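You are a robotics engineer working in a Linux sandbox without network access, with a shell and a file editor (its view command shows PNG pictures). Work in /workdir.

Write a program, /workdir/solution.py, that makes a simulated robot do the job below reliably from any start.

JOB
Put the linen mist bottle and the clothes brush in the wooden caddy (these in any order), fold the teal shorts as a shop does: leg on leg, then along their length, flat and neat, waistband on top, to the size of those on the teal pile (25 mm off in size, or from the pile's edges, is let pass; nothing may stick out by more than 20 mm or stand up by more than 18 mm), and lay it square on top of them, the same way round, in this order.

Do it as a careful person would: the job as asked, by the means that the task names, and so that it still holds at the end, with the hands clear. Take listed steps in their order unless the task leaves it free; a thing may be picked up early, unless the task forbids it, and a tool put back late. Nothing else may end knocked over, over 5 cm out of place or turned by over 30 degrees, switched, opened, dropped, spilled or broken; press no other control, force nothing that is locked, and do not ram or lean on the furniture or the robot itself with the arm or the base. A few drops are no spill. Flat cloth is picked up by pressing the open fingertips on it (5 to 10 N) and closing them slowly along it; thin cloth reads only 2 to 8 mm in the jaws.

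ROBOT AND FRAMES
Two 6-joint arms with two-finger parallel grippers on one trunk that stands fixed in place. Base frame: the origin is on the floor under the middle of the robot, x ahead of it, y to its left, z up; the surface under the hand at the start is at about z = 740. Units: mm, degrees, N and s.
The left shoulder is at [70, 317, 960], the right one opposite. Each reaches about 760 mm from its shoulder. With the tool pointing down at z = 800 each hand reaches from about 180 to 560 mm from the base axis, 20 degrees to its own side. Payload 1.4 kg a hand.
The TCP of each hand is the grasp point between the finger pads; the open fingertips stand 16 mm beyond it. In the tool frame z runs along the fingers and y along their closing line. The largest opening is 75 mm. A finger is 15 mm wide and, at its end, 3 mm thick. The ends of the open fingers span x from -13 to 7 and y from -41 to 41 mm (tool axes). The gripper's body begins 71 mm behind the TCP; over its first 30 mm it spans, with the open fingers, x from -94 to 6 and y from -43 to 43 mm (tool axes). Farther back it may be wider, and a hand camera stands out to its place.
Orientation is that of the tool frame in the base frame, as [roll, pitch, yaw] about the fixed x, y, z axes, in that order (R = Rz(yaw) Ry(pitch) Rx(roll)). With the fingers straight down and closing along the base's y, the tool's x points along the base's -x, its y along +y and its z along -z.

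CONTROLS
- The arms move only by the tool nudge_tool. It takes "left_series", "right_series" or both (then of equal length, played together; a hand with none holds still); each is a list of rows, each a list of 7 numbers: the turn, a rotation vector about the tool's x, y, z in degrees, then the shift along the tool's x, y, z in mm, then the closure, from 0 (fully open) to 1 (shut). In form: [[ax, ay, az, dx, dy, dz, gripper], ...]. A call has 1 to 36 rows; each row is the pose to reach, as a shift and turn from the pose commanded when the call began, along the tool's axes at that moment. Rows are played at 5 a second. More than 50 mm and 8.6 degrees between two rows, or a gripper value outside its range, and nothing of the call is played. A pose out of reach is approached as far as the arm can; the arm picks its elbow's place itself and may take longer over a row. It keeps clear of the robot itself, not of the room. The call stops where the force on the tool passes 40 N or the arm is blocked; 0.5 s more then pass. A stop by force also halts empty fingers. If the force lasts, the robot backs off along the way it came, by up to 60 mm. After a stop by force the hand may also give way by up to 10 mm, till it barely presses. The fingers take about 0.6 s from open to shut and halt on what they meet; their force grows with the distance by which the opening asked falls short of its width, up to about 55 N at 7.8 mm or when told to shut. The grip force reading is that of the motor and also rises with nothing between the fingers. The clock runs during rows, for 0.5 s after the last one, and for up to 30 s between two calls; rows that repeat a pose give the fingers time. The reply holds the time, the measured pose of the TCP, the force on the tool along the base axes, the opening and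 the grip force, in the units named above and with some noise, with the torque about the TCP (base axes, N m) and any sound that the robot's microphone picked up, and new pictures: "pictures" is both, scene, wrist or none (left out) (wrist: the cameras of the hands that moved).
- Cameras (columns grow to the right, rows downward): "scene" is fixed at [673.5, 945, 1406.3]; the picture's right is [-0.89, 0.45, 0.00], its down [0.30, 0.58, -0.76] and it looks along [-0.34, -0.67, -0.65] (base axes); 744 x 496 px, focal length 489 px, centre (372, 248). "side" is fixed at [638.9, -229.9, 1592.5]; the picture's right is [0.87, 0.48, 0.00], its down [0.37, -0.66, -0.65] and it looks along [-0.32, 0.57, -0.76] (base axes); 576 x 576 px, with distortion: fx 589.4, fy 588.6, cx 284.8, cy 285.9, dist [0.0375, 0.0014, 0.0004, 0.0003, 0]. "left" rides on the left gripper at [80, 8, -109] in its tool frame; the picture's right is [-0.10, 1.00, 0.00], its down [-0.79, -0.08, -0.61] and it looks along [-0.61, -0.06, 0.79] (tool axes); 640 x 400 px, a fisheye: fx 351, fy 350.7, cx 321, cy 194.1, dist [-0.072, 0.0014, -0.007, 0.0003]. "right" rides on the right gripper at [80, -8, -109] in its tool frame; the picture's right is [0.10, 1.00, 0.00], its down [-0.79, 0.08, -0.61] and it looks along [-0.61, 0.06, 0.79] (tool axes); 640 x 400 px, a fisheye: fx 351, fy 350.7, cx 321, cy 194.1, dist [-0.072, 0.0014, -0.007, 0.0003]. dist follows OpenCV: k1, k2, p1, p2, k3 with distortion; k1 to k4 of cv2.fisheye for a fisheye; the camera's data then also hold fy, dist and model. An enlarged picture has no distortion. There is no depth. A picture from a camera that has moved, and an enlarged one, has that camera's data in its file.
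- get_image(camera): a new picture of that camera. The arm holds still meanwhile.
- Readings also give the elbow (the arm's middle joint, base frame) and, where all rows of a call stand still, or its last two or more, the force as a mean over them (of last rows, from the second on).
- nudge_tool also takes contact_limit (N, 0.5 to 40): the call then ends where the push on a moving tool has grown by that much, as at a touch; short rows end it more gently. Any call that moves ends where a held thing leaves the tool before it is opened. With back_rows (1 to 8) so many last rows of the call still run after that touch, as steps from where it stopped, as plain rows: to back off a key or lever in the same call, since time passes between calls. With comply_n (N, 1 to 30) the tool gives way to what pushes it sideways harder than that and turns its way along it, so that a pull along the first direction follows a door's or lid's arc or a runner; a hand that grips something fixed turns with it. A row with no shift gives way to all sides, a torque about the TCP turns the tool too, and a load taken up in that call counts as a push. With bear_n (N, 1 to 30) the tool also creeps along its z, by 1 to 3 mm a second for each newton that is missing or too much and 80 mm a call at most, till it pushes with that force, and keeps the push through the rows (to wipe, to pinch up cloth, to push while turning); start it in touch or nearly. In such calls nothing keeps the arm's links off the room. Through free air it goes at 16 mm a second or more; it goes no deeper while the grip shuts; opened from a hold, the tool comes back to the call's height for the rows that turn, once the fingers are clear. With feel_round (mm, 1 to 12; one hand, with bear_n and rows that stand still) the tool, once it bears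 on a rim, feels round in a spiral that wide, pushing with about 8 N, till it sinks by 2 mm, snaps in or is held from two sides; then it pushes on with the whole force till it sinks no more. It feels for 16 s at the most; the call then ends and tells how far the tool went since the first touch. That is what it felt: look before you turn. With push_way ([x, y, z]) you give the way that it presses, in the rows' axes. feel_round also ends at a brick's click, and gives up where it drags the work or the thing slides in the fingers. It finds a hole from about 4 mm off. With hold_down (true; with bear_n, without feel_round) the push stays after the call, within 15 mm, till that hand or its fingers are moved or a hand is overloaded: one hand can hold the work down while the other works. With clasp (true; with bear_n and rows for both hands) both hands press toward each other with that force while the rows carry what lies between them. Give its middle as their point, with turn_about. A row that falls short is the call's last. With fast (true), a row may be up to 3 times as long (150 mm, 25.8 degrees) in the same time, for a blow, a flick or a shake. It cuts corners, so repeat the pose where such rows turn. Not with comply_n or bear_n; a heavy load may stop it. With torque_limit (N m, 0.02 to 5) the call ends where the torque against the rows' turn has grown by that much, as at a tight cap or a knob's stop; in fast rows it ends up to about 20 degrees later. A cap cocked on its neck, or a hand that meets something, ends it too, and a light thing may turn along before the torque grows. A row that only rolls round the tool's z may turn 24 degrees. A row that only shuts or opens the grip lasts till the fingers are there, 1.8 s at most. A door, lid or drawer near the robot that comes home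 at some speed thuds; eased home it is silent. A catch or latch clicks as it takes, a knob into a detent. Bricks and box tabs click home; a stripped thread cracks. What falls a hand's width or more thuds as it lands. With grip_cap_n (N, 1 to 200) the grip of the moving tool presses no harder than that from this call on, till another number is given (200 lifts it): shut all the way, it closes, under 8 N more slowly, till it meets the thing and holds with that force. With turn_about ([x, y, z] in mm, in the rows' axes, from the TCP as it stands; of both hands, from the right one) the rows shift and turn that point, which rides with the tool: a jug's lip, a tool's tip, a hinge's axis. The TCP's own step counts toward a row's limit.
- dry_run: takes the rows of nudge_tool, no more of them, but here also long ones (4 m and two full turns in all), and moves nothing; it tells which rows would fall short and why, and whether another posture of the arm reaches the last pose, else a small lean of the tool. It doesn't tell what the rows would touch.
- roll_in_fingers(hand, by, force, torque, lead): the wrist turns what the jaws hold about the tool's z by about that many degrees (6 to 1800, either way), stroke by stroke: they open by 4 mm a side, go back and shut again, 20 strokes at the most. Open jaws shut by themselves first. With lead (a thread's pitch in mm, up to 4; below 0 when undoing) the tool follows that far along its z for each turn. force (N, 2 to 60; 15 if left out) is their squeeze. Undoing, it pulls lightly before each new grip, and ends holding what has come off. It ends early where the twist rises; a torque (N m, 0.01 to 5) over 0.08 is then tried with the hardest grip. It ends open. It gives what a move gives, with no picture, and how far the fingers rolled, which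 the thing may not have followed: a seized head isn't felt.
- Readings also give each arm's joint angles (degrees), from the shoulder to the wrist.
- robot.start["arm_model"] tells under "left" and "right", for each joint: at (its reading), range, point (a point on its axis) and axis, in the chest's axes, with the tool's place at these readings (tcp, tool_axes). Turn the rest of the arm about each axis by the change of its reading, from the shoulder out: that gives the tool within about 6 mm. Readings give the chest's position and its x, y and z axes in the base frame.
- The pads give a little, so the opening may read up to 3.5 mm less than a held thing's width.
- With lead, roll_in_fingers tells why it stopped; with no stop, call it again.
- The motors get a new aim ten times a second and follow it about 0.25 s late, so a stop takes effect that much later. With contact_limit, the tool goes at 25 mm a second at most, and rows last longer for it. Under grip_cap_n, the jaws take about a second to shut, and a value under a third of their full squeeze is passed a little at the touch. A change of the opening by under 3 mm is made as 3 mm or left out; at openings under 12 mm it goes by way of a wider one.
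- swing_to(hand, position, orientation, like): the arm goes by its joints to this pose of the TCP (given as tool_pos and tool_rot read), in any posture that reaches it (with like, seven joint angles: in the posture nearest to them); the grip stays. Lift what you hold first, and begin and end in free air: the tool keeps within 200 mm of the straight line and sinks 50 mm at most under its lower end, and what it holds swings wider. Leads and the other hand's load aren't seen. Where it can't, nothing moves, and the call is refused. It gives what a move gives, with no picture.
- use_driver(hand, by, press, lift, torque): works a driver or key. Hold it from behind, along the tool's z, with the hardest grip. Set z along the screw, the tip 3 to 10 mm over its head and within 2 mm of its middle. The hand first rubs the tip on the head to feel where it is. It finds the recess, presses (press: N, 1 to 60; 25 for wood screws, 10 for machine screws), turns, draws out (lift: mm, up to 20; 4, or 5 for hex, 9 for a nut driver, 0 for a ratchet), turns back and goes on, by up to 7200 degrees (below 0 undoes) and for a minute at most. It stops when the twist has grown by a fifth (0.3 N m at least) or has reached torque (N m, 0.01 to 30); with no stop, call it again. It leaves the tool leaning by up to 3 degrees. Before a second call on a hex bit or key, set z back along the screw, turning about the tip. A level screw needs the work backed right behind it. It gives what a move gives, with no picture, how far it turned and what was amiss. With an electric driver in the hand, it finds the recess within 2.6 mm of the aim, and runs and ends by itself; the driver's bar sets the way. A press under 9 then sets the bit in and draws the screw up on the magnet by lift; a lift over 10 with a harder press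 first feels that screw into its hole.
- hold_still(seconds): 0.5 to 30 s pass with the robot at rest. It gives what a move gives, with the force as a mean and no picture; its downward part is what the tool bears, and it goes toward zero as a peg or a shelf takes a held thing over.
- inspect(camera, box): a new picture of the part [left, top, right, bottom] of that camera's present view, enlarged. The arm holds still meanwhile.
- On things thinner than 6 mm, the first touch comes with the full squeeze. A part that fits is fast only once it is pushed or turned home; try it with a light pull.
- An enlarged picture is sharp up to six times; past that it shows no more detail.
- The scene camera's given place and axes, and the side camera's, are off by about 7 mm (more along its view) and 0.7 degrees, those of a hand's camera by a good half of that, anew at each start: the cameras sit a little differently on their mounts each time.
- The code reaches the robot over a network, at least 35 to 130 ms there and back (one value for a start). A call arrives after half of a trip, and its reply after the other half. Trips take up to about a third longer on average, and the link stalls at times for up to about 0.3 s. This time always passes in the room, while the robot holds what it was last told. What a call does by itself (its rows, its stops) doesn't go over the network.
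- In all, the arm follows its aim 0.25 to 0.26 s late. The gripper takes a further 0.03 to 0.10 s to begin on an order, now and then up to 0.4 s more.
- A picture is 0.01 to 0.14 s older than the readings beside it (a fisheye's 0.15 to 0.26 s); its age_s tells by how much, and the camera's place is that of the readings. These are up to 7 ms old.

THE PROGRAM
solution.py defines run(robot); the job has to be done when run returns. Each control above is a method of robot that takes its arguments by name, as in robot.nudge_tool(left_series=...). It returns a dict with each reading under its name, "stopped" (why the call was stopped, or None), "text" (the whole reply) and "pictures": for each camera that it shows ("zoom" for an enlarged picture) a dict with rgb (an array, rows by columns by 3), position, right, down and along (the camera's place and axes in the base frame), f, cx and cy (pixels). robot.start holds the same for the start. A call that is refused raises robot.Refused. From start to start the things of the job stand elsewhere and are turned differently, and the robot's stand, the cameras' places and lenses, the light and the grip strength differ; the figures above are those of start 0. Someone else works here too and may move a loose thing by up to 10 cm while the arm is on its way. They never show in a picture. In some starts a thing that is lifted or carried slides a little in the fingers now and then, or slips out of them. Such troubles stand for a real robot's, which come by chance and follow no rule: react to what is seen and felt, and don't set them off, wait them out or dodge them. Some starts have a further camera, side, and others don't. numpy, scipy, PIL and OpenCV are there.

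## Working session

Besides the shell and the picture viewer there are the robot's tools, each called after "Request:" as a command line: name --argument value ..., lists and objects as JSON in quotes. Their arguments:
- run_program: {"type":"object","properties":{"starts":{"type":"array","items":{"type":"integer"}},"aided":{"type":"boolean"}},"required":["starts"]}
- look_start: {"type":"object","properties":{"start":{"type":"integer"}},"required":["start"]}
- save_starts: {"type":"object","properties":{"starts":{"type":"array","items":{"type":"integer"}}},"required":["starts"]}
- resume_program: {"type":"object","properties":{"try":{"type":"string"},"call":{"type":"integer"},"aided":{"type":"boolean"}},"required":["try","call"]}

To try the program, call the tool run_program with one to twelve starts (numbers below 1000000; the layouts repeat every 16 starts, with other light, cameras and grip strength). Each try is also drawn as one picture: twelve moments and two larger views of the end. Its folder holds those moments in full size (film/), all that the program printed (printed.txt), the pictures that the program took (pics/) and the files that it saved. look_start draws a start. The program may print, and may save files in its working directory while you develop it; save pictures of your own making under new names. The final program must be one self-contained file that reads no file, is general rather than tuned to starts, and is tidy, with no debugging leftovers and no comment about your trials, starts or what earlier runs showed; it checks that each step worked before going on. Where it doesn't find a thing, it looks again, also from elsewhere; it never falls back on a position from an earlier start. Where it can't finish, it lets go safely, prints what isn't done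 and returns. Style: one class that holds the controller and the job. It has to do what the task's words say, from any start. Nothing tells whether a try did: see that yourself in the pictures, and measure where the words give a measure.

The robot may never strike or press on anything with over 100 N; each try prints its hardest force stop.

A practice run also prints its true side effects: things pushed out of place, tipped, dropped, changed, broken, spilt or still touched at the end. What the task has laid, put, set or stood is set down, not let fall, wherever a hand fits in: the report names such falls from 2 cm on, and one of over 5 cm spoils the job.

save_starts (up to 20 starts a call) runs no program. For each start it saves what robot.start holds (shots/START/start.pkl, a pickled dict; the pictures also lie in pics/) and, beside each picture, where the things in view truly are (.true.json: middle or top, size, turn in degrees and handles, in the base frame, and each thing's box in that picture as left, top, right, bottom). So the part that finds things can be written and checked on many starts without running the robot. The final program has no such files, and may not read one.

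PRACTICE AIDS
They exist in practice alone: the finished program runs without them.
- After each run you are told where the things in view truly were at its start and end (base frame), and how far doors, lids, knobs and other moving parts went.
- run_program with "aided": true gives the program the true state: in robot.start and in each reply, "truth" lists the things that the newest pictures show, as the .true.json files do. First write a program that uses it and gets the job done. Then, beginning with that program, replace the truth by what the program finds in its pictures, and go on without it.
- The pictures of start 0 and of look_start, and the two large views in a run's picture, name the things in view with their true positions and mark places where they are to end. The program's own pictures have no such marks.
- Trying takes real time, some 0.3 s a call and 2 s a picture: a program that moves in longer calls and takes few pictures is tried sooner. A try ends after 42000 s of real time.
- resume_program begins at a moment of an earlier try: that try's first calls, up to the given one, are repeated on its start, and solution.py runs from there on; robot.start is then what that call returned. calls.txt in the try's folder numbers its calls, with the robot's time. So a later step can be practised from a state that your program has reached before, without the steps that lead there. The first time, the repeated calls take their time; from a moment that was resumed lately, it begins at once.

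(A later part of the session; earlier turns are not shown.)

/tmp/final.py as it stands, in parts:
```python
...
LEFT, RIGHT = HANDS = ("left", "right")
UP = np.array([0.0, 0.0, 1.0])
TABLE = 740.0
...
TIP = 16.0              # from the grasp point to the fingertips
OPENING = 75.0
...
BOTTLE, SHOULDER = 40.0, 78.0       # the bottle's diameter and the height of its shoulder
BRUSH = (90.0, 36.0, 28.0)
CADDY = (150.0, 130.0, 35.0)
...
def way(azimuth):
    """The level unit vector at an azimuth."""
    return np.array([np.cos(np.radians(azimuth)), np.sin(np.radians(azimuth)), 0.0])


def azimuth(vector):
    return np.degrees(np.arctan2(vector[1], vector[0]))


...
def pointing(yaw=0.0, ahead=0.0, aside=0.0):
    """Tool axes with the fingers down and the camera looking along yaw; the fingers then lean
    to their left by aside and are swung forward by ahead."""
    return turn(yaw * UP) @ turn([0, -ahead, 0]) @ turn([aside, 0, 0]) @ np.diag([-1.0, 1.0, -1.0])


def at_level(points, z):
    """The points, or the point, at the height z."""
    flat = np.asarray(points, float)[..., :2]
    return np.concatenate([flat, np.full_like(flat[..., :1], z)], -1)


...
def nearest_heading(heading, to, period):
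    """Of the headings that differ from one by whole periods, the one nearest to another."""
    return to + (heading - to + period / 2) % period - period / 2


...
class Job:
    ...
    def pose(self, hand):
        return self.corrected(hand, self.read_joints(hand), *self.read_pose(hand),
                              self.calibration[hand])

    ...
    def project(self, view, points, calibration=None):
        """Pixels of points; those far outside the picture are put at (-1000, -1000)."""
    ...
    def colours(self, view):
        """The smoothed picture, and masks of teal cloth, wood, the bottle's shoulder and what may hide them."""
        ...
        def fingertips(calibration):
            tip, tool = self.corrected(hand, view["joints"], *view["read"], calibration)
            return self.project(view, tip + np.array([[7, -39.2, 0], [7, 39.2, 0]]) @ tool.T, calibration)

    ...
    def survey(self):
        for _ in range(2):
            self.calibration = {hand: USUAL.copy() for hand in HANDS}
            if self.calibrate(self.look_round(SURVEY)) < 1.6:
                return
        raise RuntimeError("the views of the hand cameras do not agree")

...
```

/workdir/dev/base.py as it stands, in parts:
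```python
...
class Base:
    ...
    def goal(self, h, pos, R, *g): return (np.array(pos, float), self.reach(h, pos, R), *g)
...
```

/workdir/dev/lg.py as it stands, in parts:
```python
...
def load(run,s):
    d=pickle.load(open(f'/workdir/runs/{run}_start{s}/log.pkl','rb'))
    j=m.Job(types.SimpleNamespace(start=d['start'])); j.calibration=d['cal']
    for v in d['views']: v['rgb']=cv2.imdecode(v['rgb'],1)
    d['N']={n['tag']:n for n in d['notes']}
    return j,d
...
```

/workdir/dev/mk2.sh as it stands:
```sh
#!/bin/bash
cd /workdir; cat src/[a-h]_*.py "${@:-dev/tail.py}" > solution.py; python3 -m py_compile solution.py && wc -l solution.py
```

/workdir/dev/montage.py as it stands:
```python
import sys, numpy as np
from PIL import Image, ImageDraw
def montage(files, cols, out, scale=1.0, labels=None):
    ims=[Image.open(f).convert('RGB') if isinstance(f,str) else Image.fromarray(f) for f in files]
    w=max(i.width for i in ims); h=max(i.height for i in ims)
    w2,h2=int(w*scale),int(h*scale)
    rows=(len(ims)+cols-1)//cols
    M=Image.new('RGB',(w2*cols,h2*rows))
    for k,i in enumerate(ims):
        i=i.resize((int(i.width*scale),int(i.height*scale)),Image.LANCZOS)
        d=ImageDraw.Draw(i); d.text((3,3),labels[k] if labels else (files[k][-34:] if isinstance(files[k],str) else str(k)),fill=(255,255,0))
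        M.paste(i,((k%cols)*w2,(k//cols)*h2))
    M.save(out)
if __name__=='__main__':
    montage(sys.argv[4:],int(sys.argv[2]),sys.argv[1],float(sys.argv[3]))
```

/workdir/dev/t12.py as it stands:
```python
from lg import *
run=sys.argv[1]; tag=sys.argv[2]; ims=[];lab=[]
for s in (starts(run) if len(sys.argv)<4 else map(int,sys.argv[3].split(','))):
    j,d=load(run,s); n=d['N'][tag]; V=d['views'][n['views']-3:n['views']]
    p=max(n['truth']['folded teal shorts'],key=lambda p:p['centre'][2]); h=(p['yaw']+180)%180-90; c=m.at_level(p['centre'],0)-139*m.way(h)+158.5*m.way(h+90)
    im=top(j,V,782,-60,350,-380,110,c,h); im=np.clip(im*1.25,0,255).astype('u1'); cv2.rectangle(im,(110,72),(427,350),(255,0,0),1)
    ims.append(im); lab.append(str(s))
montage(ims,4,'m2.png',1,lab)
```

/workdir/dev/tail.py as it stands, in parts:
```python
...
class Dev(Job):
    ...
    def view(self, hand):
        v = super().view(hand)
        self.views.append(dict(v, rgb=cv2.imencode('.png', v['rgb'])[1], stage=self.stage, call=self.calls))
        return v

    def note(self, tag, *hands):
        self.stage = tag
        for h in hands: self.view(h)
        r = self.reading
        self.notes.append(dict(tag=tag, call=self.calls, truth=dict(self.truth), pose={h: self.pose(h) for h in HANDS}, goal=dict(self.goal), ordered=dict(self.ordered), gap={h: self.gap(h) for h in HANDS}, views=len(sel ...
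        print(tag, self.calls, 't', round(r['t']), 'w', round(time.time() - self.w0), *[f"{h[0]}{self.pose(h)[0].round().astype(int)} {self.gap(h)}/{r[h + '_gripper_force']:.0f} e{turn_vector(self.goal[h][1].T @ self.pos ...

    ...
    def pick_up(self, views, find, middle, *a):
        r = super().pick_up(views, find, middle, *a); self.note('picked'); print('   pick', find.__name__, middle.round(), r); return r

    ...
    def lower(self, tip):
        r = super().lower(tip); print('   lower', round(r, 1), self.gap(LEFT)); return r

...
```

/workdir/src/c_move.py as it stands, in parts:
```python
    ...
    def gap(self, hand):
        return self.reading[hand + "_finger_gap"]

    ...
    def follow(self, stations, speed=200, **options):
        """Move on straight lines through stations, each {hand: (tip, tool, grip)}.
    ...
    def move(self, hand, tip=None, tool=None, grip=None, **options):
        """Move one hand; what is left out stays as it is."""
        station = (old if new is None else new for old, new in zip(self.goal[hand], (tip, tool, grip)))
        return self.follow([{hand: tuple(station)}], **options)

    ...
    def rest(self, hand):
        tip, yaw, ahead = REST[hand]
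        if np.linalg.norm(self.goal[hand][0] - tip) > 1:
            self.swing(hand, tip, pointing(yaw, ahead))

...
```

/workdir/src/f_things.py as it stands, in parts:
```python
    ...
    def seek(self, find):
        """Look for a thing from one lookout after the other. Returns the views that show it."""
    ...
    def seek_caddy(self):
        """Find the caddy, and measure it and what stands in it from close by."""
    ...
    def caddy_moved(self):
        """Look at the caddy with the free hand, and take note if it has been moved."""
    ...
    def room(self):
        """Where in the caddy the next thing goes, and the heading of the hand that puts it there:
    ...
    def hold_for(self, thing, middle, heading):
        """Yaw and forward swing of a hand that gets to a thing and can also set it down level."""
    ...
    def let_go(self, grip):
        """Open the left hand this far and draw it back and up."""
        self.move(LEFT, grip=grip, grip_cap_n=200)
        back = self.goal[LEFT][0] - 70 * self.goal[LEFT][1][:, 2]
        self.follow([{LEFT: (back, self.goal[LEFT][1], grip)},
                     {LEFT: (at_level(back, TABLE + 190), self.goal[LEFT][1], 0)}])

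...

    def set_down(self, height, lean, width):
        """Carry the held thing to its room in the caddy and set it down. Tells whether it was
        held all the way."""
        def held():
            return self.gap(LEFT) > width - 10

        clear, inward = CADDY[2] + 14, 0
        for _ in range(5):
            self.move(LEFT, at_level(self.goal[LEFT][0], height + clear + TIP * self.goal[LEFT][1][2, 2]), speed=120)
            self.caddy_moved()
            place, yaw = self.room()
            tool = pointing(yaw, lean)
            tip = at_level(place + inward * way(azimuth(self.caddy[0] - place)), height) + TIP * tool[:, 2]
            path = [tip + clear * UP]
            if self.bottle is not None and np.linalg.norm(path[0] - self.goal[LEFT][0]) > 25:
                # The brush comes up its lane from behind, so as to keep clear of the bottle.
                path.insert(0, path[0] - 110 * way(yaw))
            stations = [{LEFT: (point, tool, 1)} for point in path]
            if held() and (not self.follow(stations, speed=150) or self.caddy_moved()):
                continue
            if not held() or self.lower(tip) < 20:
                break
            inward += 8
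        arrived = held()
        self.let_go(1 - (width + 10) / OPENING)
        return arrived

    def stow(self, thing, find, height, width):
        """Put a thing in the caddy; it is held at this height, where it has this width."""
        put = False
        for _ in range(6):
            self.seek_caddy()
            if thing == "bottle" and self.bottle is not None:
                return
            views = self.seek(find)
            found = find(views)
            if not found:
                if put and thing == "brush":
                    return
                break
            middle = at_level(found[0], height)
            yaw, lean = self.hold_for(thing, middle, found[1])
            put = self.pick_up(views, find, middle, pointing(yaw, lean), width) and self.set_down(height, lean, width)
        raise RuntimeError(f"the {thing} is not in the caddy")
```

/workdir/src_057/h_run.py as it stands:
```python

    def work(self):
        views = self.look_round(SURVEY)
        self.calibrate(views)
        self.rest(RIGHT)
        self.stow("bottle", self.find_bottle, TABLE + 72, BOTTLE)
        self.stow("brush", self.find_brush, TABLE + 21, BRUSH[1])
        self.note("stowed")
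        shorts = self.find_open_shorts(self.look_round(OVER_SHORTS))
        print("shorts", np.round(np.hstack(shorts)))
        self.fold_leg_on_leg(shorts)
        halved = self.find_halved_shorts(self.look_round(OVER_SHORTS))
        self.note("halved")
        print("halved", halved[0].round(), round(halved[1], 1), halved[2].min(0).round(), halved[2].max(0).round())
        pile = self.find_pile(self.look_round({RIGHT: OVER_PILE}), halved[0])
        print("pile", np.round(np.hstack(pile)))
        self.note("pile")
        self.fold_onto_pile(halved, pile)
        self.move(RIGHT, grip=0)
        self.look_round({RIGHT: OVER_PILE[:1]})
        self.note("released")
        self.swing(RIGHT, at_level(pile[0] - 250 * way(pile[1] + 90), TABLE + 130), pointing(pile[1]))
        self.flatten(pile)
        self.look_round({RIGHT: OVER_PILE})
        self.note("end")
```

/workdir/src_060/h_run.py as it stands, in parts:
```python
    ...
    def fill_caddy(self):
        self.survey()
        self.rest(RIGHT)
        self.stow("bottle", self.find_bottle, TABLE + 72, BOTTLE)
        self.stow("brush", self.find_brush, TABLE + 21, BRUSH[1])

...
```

```bash
cd /workdir
cat > dev/x11.py <<'EOF'


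def cycles(self):
    self.survey(); self.rest(RIGHT); self.seek_caddy()
    for thing, name, find, height, width in (('bottle', 'linen mist bottle', self.find_bottle, TABLE + 72, BOTTLE), ('brush', 'clothes brush', self.find_brush, TABLE + 21, BRUSH[1])) * 2:
        views = self.seek(find); found = find(views)
        if not found: print('lost', thing); continue
        middle = at_level(found[0], height); yaw, lean = self.hold_for(thing, middle, found[1]); tool = pointing(yaw, lean)
        for k in range(3):
            if k:
                views = [self.view(LEFT)]; found = find(views)
                if not found: break
                middle = at_level(found[0], height)
                if thing == 'brush': tool = pointing(nearest_heading(found[1], yaw, 180), lean)
            if not Job.pick_up(self, views, find, middle, tool, width): continue
            tip = self.goal[LEFT][0]
            def shot(tag):
                self.note(f'{thing}_{tag}', LEFT); t = self.truth[name][0]
                print('   REL', thing, tag, np.round(np.array(t['centre']) - self.pose(LEFT)[0]), t.get('tilt'), self.gap(LEFT))
            shot('grip')
            for tag, p in (('lift', tip + 49 * UP), ('out', at_level([400, 330], tip[2] + 49)), ('back', tip + 49 * UP)):
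                self.move(LEFT, p, speed=130); shot(tag)
                if self.gap(LEFT) < width - 10: break
            else:
                self.lower(tip)
            self.let_go(1 - (width + 10) / OPENING)
    raise RuntimeError('done')


Dev.fill_caddy = cycles
EOF
dev/mk2.sh dev/tail.py dev/x11.py
```

```text
1188 solution.py
```

Request:
run_program --starts '[99,109,49,24]' --aided true

```text
start 99: the program ran to its end; ended at 229 s after 196 calls; force stops 0; side effects: none; picture: runs/062_start99/film.png
truly, at the start (base frame, mm): linen mist bottle middle [280.0, 467.0, 799.0], turned -96.0 degrees; wooden caddy top [535.0, 512.0, 746.0], turned -124.0 degrees; clothes brush middle [284.0, 559.0, 754.0], turned 7.0 degrees; teal shorts middle [458.0, 100.0, 743.0], its own corners (two of the hem, then the upper outer ends) [[220.0, 417.0, 746.0], [220.0, -217.0, 746.0], [700.0, -98.0, 747.0], [699.0, 295.0, 751.0]], the middle of its top edge [700.0, 100.0, 742.0], 100% lying open; wooden caddy middle [535.0, 512.0, 757.0], turned -124.0 degrees
truly, at the end (base frame, mm): linen mist bottle middle [304.0, 382.0, 762.0], turned -157.0 degrees; wooden caddy top [535.0, 512.0, 746.0], turned -124.0 degrees; clothes brush middle [290.0, 559.0, 754.0], turned 6.0 degrees; teal shorts middle [458.0, 100.0, 742.0], its own corners (two of the hem, then the upper outer ends) [[220.0, 417.0, 746.0], [220.0, -217.0, 746.0], [700.0, -99.0, 746.0], [699.0, 295.0, 750.0]], the middle of its top edge [700.0, 100.0, 742.0], 100% lying open; wooden caddy middle [535.0, 512.0, 757.0], turned -124.0 degrees; folded teal shorts middle [581.0, -428.0, 764.0], turned -83.0 degrees; folded teal shorts middle [577.0, -437.0, 748.0],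 turned -86.0 degrees

start 109: the program ran to its end; ended at 265 s after 240 calls; force stops 0; side effects: none; picture: runs/062_start109/film.png
truly, at the start (base frame, mm): linen mist bottle middle [261.0, 470.0, 799.0], turned -123.0 degrees; wooden caddy top [535.0, 484.0, 746.0], turned -84.0 degrees; clothes brush middle [367.0, 457.0, 754.0], turned -45.0 degrees; teal shorts middle [458.0, 100.0, 743.0], its own corners (two of the hem, then the upper outer ends) [[220.0, 417.0, 746.0], [220.0, -217.0, 746.0], [700.0, -98.0, 747.0], [699.0, 295.0, 751.0]], the middle of its top edge [700.0, 100.0, 742.0], 100% lying open; wooden caddy middle [535.0, 484.0, 757.0], turned -84.0 degrees
truly, at the end (base frame, mm): linen mist bottle middle [247.0, 463.0, 799.0], turned -126.0 degrees; wooden caddy top [535.0, 484.0, 746.0], turned -84.0 degrees; clothes brush middle [366.0, 459.0, 754.0], turned -44.0 degrees; teal shorts middle [458.0, 100.0, 743.0], its own corners (two of the hem, then the upper outer ends) [[220.0, 417.0, 746.0], [220.0, -217.0, 746.0], [700.0, -98.0, 747.0], [699.0, 295.0, 751.0]], the middle of its top edge [700.0, 100.0, 742.0], 100% lying open; folded teal shorts middle [528.0, -407.0, 764.0], turned -86.0 degrees; folded teal shorts middle [523.0, -418.0, 748.0], turned -88.0 degrees; wooden caddy middle [535.0, 484.0, 757.0], turned -84.0 degrees

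start 49: the program ran to its end; ended at 216 s after 200 calls; force stops 0; side effects: none; picture: runs/062_start49/film.png
truly, at the start (base frame, mm): linen mist bottle middle [310.0, 467.0, 799.0], turned -114.0 degrees; wooden caddy top [531.0, 526.0, 746.0], turned -54.0 degrees; clothes brush middle [329.0, 539.0, 754.0], turned -16.0 degrees; teal shorts middle [458.0, 100.0, 743.0], its own corners (two of the hem, then the upper outer ends) [[220.0, 417.0, 746.0], [220.0, -217.0, 746.0], [700.0, -98.0, 747.0], [699.0, 295.0, 751.0]], the middle of its top edge [700.0, 100.0, 742.0], 100% lying open; wooden caddy middle [531.0, 526.0, 757.0], turned -54.0 degrees
truly, at the end (base frame, mm): linen mist bottle middle [281.0, 386.0, 762.0], turned -131.0 degrees; wooden caddy top [531.0, 526.0, 746.0], turned -54.0 degrees; clothes brush middle [250.0, 538.0, 754.0], turned -21.0 degrees; teal shorts middle [458.0, 100.0, 742.0], its own corners (two of the hem, then the upper outer ends) [[220.0, 417.0, 746.0], [220.0, -217.0, 746.0], [700.0, -99.0, 746.0], [699.0, 295.0, 750.0]], the middle of its top edge [700.0, 100.0, 742.0], 100% lying open; folded teal shorts middle [463.0, -418.0, 764.0], turned -80.0 degrees; folded teal shorts middle [460.0, -425.0, 748.0], turned -83.0 degrees; wooden caddy middle [531.0, 526.0, 757.0], turned -54.0 degrees

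start 24: the program ran to its end; ended at 217 s after 198 calls; force stops 0; side effects: none; picture: runs/062_start24/film.png
truly, at the start (base frame, mm): linen mist bottle middle [395.0, 433.0, 799.0], turned -83.0 degrees; wooden caddy top [598.0, 467.0, 746.0], turned -67.0 degrees; clothes brush middle [321.0, 576.0, 754.0], turned -43.0 degrees; teal shorts middle [458.0, 100.0, 743.0], its own corners (two of the hem, then the upper outer ends) [[220.0, 417.0, 746.0], [220.0, -217.0, 746.0], [700.0, -98.0, 747.0], [699.0, 295.0, 751.0]], the middle of its top edge [700.0, 100.0, 742.0], 100% lying open; wooden caddy middle [598.0, 467.0, 757.0], turned -67.0 degrees
truly, at the end (base frame, mm): linen mist bottle middle [439.0, 349.0, 762.0], turned -145.0 degrees; wooden caddy top [598.0, 467.0, 746.0], turned -67.0 degrees; clothes brush middle [324.0, 577.0, 754.0], turned -46.0 degrees; teal shorts middle [458.0, 100.0, 742.0], its own corners (two of the hem, then the upper outer ends) [[220.0, 418.0, 745.0], [220.0, -217.0, 745.0], [700.0, -99.0, 746.0], [699.0, 295.0, 750.0]], the middle of its top edge [700.0, 100.0, 742.0], 100% lying open; folded teal shorts middle [499.0, -414.0, 764.0], turned -84.0 degrees; folded teal shorts middle [494.0, -424.0, 748.0], turned -86.0 degrees; wooden caddy middle [598.0, 467.0, 757.0], turned -67.0 degrees
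```

```bash
cd /workdir && for s in 99 109 49 24; do echo "== $s"; grep "REL\|STOP\|lost\|Stopped" runs/062_start$s/log.txt | sed 's/   REL //; s/stopped in //; s/(left hand): the //; s/bottle/bo/; s/brush/br/' | cut -c1-60 | awk '/grip/{printf "\n"}{printf "%s | ", $0}' | sed 's/\. */ /g; s/  */ /g'; echo; done
```

```text
== 99

bo grip [ 1 -3 2 ] 0 38 2 | 
 STOP 60 bo_grip row 2 held thing left the tool; | bo lift [ -1 -5 -45 ] 2 20 3 | 
bo grip [-2 -4 4 ] 0 38 2 | bo lift [-2 -5 3 ] 0 38 2 | bo out [-3 -3 5 ] 1 38 2 | bo back [-3 -4 3 ] 0 38 2 | 
bo grip [-0 -3 1 ] 0 38 2 | bo lift [-2 -4 1 ] 0 38 2 | bo out [-2 -3 3 ] 1 38 2 | bo back [-2 -4 1 ] 1 38 2 | 
br grip [-6 -0 5 ] 0 35 4 | br lift [-8 -1 4 ] 0 35 4 | br out [-6 0 7 ] 1 35 4 | br back [-6 -1 4 ] 0 35 4 | 
br grip [-5 -0 6 ] 0 35 4 | br lift [-6 -0 6 ] 0 35 4 | br out [-5 -1 9 ] 0 35 4 | br back [-6 -1 2 ] 3 35 4 | Stopped: done Not done: the bo and the br put in the caddy; | 
== 109

bo grip [ 0 -2 2 ] 0 38 0 | bo lift [-1 -3 3 ] 0 38 0 | bo out [-1 -5 5 ] 1 38 0 | bo back [-2 -3 2 ] 1 38 0 | 
bo grip [-2 -3 2 ] 0 38 0 | bo lift [-3 -5 2 ] 0 38 0 | bo out [-2 -6 4 ] 0 38 0 | bo back [-3 -5 1 ] 0 38 0 | 
bo grip [-1 -3 2 ] 0 38 0 | bo lift [-1 -3 2 ] 0 38 0 | bo out [-1 -4 5 ] 0 38 0 | bo back [-2 -3 2 ] 0 38 0 | 
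br grip [-1 8 6 ] 0 35 5 | br lift [-2 7 5 ] 0 35 5 | br out [-2 7 7 ] 0 35 5 | br back [-2 8 7 ] 1 35 5 | 
bo grip [ 0 -3 2 ] 0 37 8 | bo lift [-2 -2 2 ] 0 37 8 | bo out [-0 -5 4 ] 0 37 8 | bo back [-2 -2 1 ] 1 37 8 | 
bo grip [-1 -4 1 ] 0 37 8 | bo lift [-2 -4 0 ] 0 37 8 | bo out [-2 -5 -1 ] 1 37 8 | bo back [-2 -4 -3 ] 0 37 8 | STOP 185 bo_back row 10 force on the tool changed | 
bo grip [-1 -4 1 ] 0 37 8 | bo lift [-1 -4 1 ] 0 37 8 | bo out [-2 -5 4 ] 0 37 8 | bo back [-2 -4 1 ] 0 37 8 | 
br grip [-1 9 6 ] 0 35 5 | br lift [-2 8 5 ] 0 35 5 | br out [-2 6 7 ] 0 35 5 | br back [-2 7 7 ] 1 35 5 | Stopped: done Not done: the bo and the br put in the caddy; | 
== 49

bo grip [-0 -2 1 ] 0 37 6 | bo lift [-1 -2 0 ] 1 37 6 | bo out [-2 -3 2 ] 0 37 6 | bo back [-2 -2 0 ] 1 37 6 | STOP 69 bo_back row 6 force on the tool changed | STOP 70 bo_back row 3 force on the tool changed | 
bo grip [-1 -1 1 ] 0 37 6 | bo lift [-2 -2 0 ] 1 37 6 | bo out [-2 -2 2 ] 1 37 6 | bo back [-2 -1 0 ] 1 37 6 | 
bo grip [-1 -1 2 ] 0 37 6 | bo lift [-2 -1 1 ] 0 37 6 | bo out [-2 -2 -1 ] 1 37 6 | bo back [-2 -2 -3 ] 1 37 6 | STOP 114 bo_back row 10 force on the tool changed | 
br grip [-5 7 5 ] 0 35 3 | br lift [-6 5 5 ] 0 35 3 | br out [-6 5 7 ] 1 35 3 | br back [-7 6 3 ] 1 35 3 | 
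br grip [-4 6 6 ] 1 35 3 | br lift [-5 5 5 ] 0 35 3 | br out [-5 5 9 ] 0 35 3 | br back [-6 5 5 ] 0 35 3 | Stopped: done Not done: the bo and the br put in the caddy; | 
== 24

bo grip [-4 -1 0 ] 0 37 9 | bo lift [-6 -1 -0 ] 1 37 9 | bo out [-4 -2 -0 ] 1 37 9 | bo back [-5 -1 -2 ] 0 37 8 | 
bo grip [-3 -1 2 ] 0 37 9 | bo lift [-4 -2 1 ] 1 37 9 | bo out [-5 -1 2 ] 1 37 9 | bo back [-6 -1 2 ] 1 37 9 | 
bo grip [-6 -2 0 ] 0 37 8 | bo lift [-7 -2 -5 ] 0 37 7 | bo out [-7 -2 -5 ] 1 37 7 | bo back [-7 -2 -5 ] 1 37 7 | STOP 113 bo_back row 10 force on the tool changed | 
br grip [-7 8 5 ] 0 35 4 | br lift [-6 8 5 ] 0 35 4 | br out [-4 8 6 ] 1 35 4 | br back [-7 8 5 ] 1 35 4 | 
br grip [-7 10 5 ] 0 35 4 | br lift [-8 10 5 ] 0 35 4 | br out [-6 9 6 ] 0 35 4 | br back [-8 10 5 ] 0 35 4 | Stopped: done Not done: the bo and the br put in the caddy; | 
```

```bash
cd /workdir && grep -h -B1 "MOVED.*bottle.* 9[0-9]$\|MOVED.*bottle.* 8[0-9]$" runs/062_start{99,49,24}/log.txt | cut -c1-130; cd dev && cat > t32.py <<'EOF'
from lg import *
ims=[];lab=[]
for s,tags in ((99,[0,1,2,3,4,10,11,12,13,17]),(24,[8,9,12,13,14])):
    j,d=load('062',s); V=[d['views'][n['views']-1] for n in d['notes'] if '_' in n['tag']]
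    for k in tags:
        v=V[k]; im=v['rgb'].copy(); kind='bottle' if 'bottle' in v['stage'] else 'wood'; mk=j.colours(v)[kind][0]
        cv2.drawContours(im,cv2.findContours(mk.astype(np.uint8),cv2.RETR_LIST,cv2.CHAIN_APPROX_NONE)[0],-1,(255,0,0),1)
        ims.append(im[::-1,::-1][:, 120:520].copy()); lab.append(f"{s} {v['stage']} {mk.sum()}")
montage(ims,5,'m2.png',0.75,lab)
EOF
python3 t32.py
```

```text
   REL brush lift [-8. -1.  4.] 0 35.4
  MOVED 126 linen mist bottle [276. 457. 799.] [304. 382. 762.] -157.0 88
--
   REL brush lift [-6.  5.  5.] 0 35.3
  MOVED 134 linen mist bottle [299. 465. 799.] [281. 386. 762.] -131.0 88
--
   REL brush lift [-6.  8.  5.] 0 35.4
  MOVED 133 linen mist bottle [393. 434. 799.] [439. 349. 762.] -145.0 89
```

View /workdir/dev/m2.png

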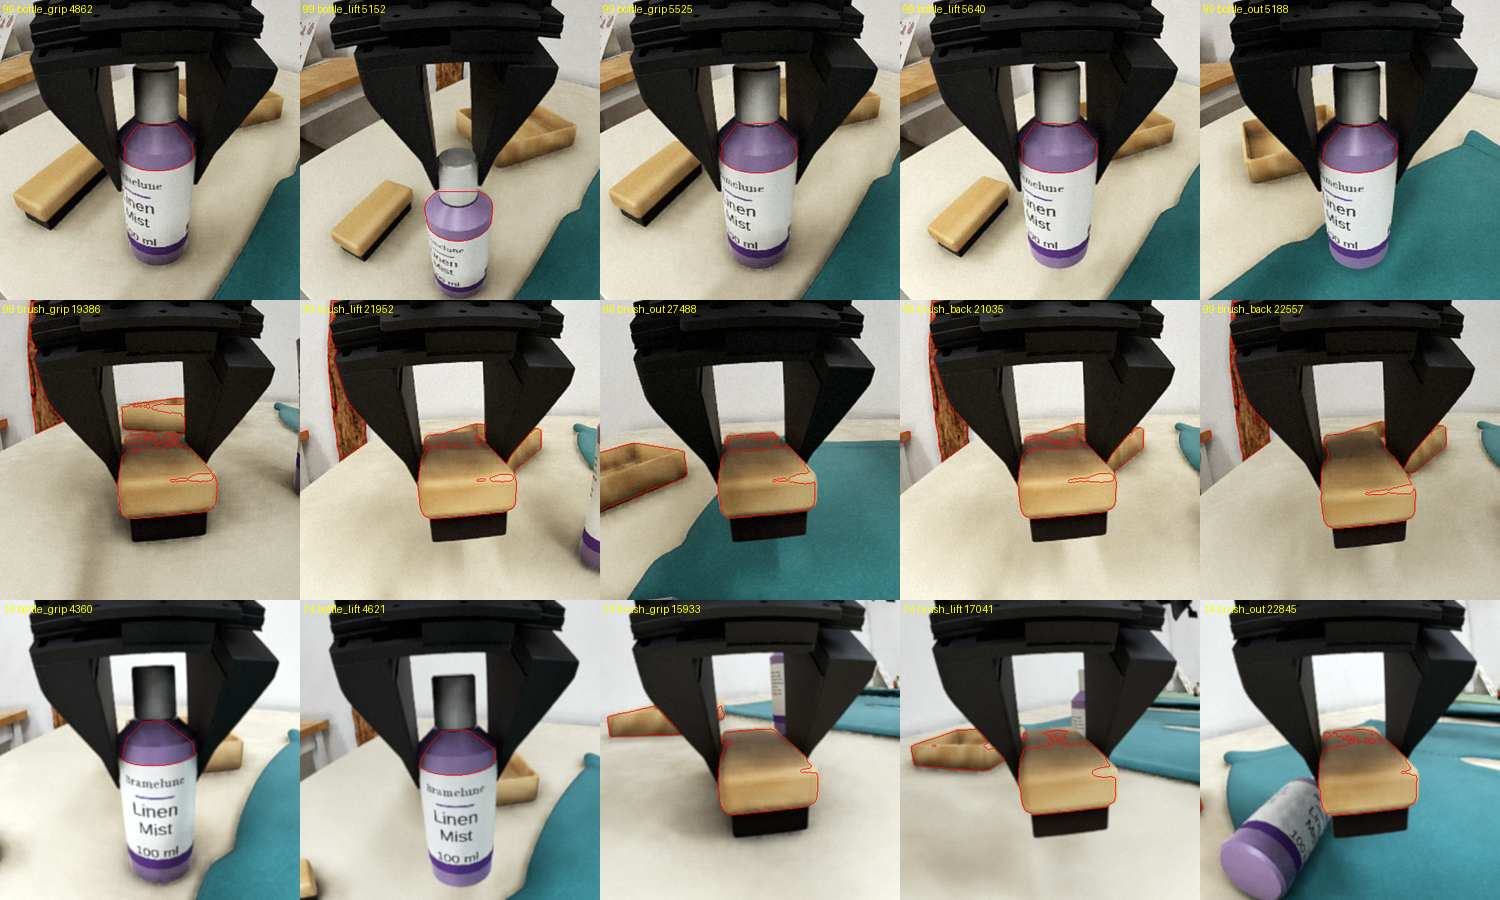

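```bash
cd /workdir && python3 - <<'EOF'
def sub(path, old, new):
    s = open(path).read()
    assert s.count(old) == 1, (path, old, s.count(old))
    open(path, 'w').write(s.replace(old, new))
f='src/f_things.py'
s=open(f).read()
a=s.index('    def set_down('); b=s.index('    def stow(')
s=s[:a]+'''    def lower_edge(self, view, kind):
        """The row of a view at which the held thing's colour ends, below the fingertips."""
        column, row = self.project(view, self.pose(LEFT)[0]).astype(int)
        rows = self.colours(view)[kind][0][:, column - 20:column + 20].mean(1) > 0.3
        starts = np.flatnonzero(np.diff(ndimage.binary_closing(rows, iterations=8).astype(int)) > 0)
        return max(starts[starts < row + 60], default=0)

    def set_down(self, kind, height, lean, width):
        """Carry the held thing to its room in the caddy and set it down. Tells whether it was
        held all the way."""
        def held():
            return self.gap(LEFT) > width - 10

        gripped, clear, sunk, inward = self.lower_edge(self.view(LEFT), kind), CADDY[2] + 14, 0, 0
        for _ in range(5):
            here, hold, _ = self.goal[LEFT]
            self.move(LEFT, at_level(here, height + clear + sunk + TIP * hold[2, 2]), speed=120)
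            # A thing that slides down in the fingers, by two rows a millimetre, is carried that much higher.
            sunk = np.clip((gripped - self.lower_edge(self.view(LEFT), kind)) / 2, 0, 35)
            self.caddy_moved()
            place, yaw = self.room()
            tool = pointing(yaw, lean)
            tip = at_level(place + inward * way(azimuth(self.caddy[0] - place)), height) + TIP * tool[:, 2]
            above = tip + (clear + sunk) * UP
            path = [(at_level(here, above[2]), hold, 1), (above, tool, 1)]
            if self.bottle is not None and np.linalg.norm((above - here)[:2]) > 25:
                # The brush comes up its lane from behind, so as to keep clear of the bottle.
                path.insert(1, (above - 110 * way(yaw), tool, 1))
            if held() and (not self.follow([{LEFT: pose} for pose in path], speed=150) or self.caddy_moved()):
                continue
            if not held() or self.lower(tip) < 20 + sunk:
                break
            inward += 8
        arrived = held()
        self.let_go(1 - (width + 10) / OPENING)
        return arrived

'''+s[b:]
open(f,'w').write(s)
sub(f,'''    def stow(self, thing, find, height, width):
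        """Put a thing in the caddy; it is held at this height, where it has this width."""''','''    def stow(self, thing, kind, find, height, width):
        """Put a thing of this kind of colour in the caddy; it is held at this height, where it has this width."""''')
sub(f,'''            put = self.pick_up(views, find, middle, pointing(yaw, lean), width) and self.set_down(height, lean, width)
''','''            put = (self.pick_up(views, find, middle, pointing(yaw, lean), width)
                   and self.set_down(kind, height, lean, width))
''')
sub('src/h_run.py','self.stow("bottle", self','self.stow("bottle", "bottle", self')
sub('src/h_run.py','self.stow("brush", self','self.stow("brush", "wood", self')
EOF
cd dev && cat > t33.py <<'EOF'
from lg import *
for s in starts('062'):
    j,d=load('062',s); out=[]
    for n in d['notes']:
        if '_' not in n['tag']: continue
        v=d['views'][n['views']-1]; kind='bottle' if 'bottle' in n['tag'] else 'wood'; j.pose=lambda h:n['pose'][h]
        e=j.lower_edge(v,kind)
        if 'grip' in n['tag']: g=e; out.append(f"| {kind[0]}{e}@{j.project(v,n['pose']['left'][0]).astype(int)[1]}")
        else: out.append(f"{(g-e)/2:.1f}")
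    print(s,*out)
EOF
python3 t33.py; cd ..; for r in 061_start110 060_start94 061_start96 061_start101; do echo $r; grep "^UV\|^plan\|^hang2\|^laid2\|^swung\|^turned" runs/$r/log.txt | cut -c1-190; done
```

```text
24 | b181@167 0.0 0.0 3.0 | b186@167 0.0 0.0 0.0 | b178@167 6.5 6.5 6.5 | w115@167 0.5 1.0 1.5 | w111@167 0.5 0.5 0.5
49 | b173@168 0.0 0.0 0.0 | b173@169 0.0 0.0 0.5 | b173@169 0.0 4.5 5.0 | w117@170 0.0 -0.5 4.0 | w123@169 0.5 0.0 0.5
99 | b171@162 47.0 | b168@162 0.0 0.0 0.0 | b165@161 0.0 -0.5 0.0 | w109@163 0.0 -1.0 0.0 | w117@163 0.0 -0.5 11.0
109 | b173@165 0.0 0.0 0.0 | b168@164 0.0 0.0 0.0 | b171@164 0.0 0.0 0.0 | w120@164 0.0 0.0 0.0 | b172@163 0.0 0.0 0.0 | b168@164 0.0 4.5 5.0 | b168@164 0.0 -0.5 -0.5 | w121@163 0.0 0.0 0.0
061_start110
plan [ 503. -235.    0.] -16.6 60 250 55 span 228
hang2 208 t 250 w 1937 l[ 672 -112 1026] 7.5/38 e[ -6 -24   0] r[ 826 -253 1008] 6.5/34 e[-46 -31   1]
laid2 211 t 256 w 2145 l[ 500 -289  825] 7.5/37 e[  3 -22  -2] r[ 638 -444  800] 6.5/34 e[-6 -5  2]
UV laid2 hem [321, -69, 741] [298, -89, 741] waist [274, 42, 745] [250, 31, 741] neck [88, 102, 746] top 853.0 pile [ 481. -204.] -18.0
swung 213 t 261 w 2365 l[ 504 -247  821] 7.5/36 e[-5 -6  2] r[ 433 -447  799] 6.2/33 e[ 0  3 -1]
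UV swung hem [198, -284, 774] [181, -277, 773] waist [265, -181, 783] [260, -156, 776] neck [231, 12, 785] top 845.0 pile [ 481. -204.] -18.0
turned 215 t 262 w 2404 l[ 496 -244  820] 7.5/37 e[-3 -5  2] r[ 429 -446  799] 6.2/33 e[-1  3 -1]
UV turned hem [193, -284, 774] [177, -278, 773] waist [262, -182, 784] [258, -158, 776] neck [232, 12, 784] top 844.0 pile [ 481. -204.] -18.0
UV released hem [195, -284, 774] [177, -278, 773] waist [260, -183, 788] [258, -158, 777] neck [232, 12, 785] top 816.0 pile [ 481. -204.] -18.0
UV end hem [195, -284, 774] [174, -277, 773] waist [255, -184, 788] [257, -159, 776] neck [236, 11, 785] top 800.0 C [-17, -9, 792] [-15, -264, 771] [195, -284, 774] [236, 11, 785] pile [ 48
060_start94
plan [ 501. -233.    0.] -16.8 63 260 55 span 227
hang2 122 t 146 w 1450 l[ 672 -106 1005] 7.5/55 e[ -4 -20   2] r[ 836 -237  997] 6.5/31 e[-49 -37  -2]
laid2 125 t 152 w 1584 l[ 499 -284  794] 7.5/55 e[  3 -20  -1] r[ 651 -432  790] 6.5/30 e[-7 -6  2]
UV laid2 hem [322, -81, 741] [308, -89, 741] waist [300, 66, 764] [291, 59, 746] neck [129, 150, 747] top 822.0 pile [ 481. -204.] -18.0
swung 127 t 157 w 1755 l[ 504 -245  794] 7.5/54 e[-4 -4  2] r[ 436 -447  791] 6.1/30 e[-1  2 -1]
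UV swung hem [188, -302, 774] [175, -299, 773] waist [274, -188, 797] [277, -180, 778] neck [265, 4, 780] top 818.0 pile [ 481. -204.] -18.0
turned 129 t 158 w 1782 l[ 497 -242  797] 7.5/55 e[-2 -3  2] r[ 431 -444  792] 6.1/30 e[-1  3  0]
UV turned hem [181, -303, 774] [169, -299, 773] waist [267, -186, 798] [272, -178, 779] neck [260, 5, 781] top 821.0 pile [ 481. -204.] -18.0
UV released hem [181, -303, 774] [169, -299, 773] waist [268, -187, 797] [271, -179, 779] neck [260, 5, 780] top 809.0 pile [ 481. -204.] -18.0
UV end hem [179, -302, 774] [168, -298, 773] waist [267, -184, 796] [270, -179, 778] neck [263, 8, 778] top 799.0 C [5, -6, 796] [-7, -264, 781] [179, -302, 774] [263, 8, 778] pile [ 482. -2
061_start96
plan [ 471. -259.    0.] -8.8 54 290 55 span 227
hang2 208 t 270 w 2125 l[ 671 -111  991] 7.4/39 e[ -4 -23   2] r[ 831 -259  993] 6.7/32 e[-34 -37   6]
laid2 211 t 276 w 2330 l[ 479 -309  794] 7.6/40 e[  6 -27  -1] r[ 629 -464  794] 6.7/32 e[-3 -5  1]
UV laid2 hem [365, -98, 742] [349, -115, 741] waist [322, 32, 765] [316, 26, 746] neck [159, 132, 745] top 824.0 pile [ 447. -231.] -10.0
swung 213 t 280 w 2564 l[ 478 -269  790] 7.4/39 e[-4 -5  2] r[ 437 -483  790] 6.4/32 e[-1  1 -1]
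UV swung hem [205, -313, 771] [187, -309, 774] waist [284, -188, 795] [287, -183, 775] neck [270, 4, 779] top 816.0 pile [ 447. -231.] -10.0
turned 215 t 281 w 2609 l[ 472 -267  791] 7.4/40 e[-3 -3  2] r[ 432 -482  790] 6.4/32 e[-1  2  0]
UV turned hem [199, -313, 771] [181, -310, 774] waist [278, -187, 796] [280, -183, 778] neck [268, 3, 781] top 816.0 pile [ 447. -231.] -10.0
UV released hem [200, -314, 772] [181, -310, 774] waist [278, -188, 796] [281, -183, 777] neck [268, 3, 780] top 806.0 pile [ 447. -231.] -10.0
UV end hem [200, -313, 772] [181, -310, 774] waist [281, -189, 791] [281, -184, 775] neck [269, 4, 778] top 797.0 C [13, -11, 792] [5, -273, 781] [200, -313, 772] [269, 4, 778] pile [ 447. -
061_start101
plan [ 411. -264.    0.] -8.1 42 290 55 span 224
hang2 209 t 257 w 1878 l[ 648 -161  990] 7.7/53 e[ -7 -23   2] r[ 766 -332  992] 6.5/34 e[-26 -18   4]
laid2 212 t 262 w 2056 l[ 418 -320  791] 7.9/53 e[  1 -16   0] r[ 533 -499  790] 6.5/34 e[-1  3  1]
UV laid2 hem [291, -187, 741] [277, -197, 741] waist [341, -26, 761] [327, -28, 744] neck [201, 102, 744] top 815.0 pile [ 385. -236.] -9.0
swung 214 t 266 w 2221 l[ 420 -276  789] 7.9/52 e[-1 -3  1] r[ 378 -486  790] 6.5/33 e[-1  1 -1]
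UV swung hem [183, -318, 772] [171, -321, 771] waist [292, -191, 791] [289, -184, 773] neck [276, 4, 777] top 809.0 pile [ 385. -236.] -9.0
turned 216 t 266 w 2264 l[ 414 -273  789] 7.9/53 e[-2 -2  2] r[ 373 -485  789] 6.5/33 e[-1  1  0]
UV turned hem [177, -316, 773] [165, -320, 771] waist [286, -191, 794] [284, -185, 776] neck [274, 3, 778] top 809.0 pile [ 385. -236.] -9.0
UV released hem [177, -317, 772] [165, -320, 771] waist [285, -191, 795] [284, -185, 777] neck [274, 3, 778] top 805.0 pile [ 385. -236.] -9.0
UV end hem [177, -317, 773] [165, -320, 771] waist [275, -197, 789] [278, -189, 776] neck [270, -2, 780] top 799.0 C [19, -4, 788] [-3, -269, 782] [177, -317, 773] [270, -2, 780] pile [ 385.
```

```bash
cd /workdir/dev && python3 t12.py 061 end 2>&1 | tail -3
```

```text
    j,d=load(run,s); n=d['N'][tag]; V=d['views'][n['views']-3:n['views']]
                       ~~~~~~^^^^^
KeyError: 'end'
```

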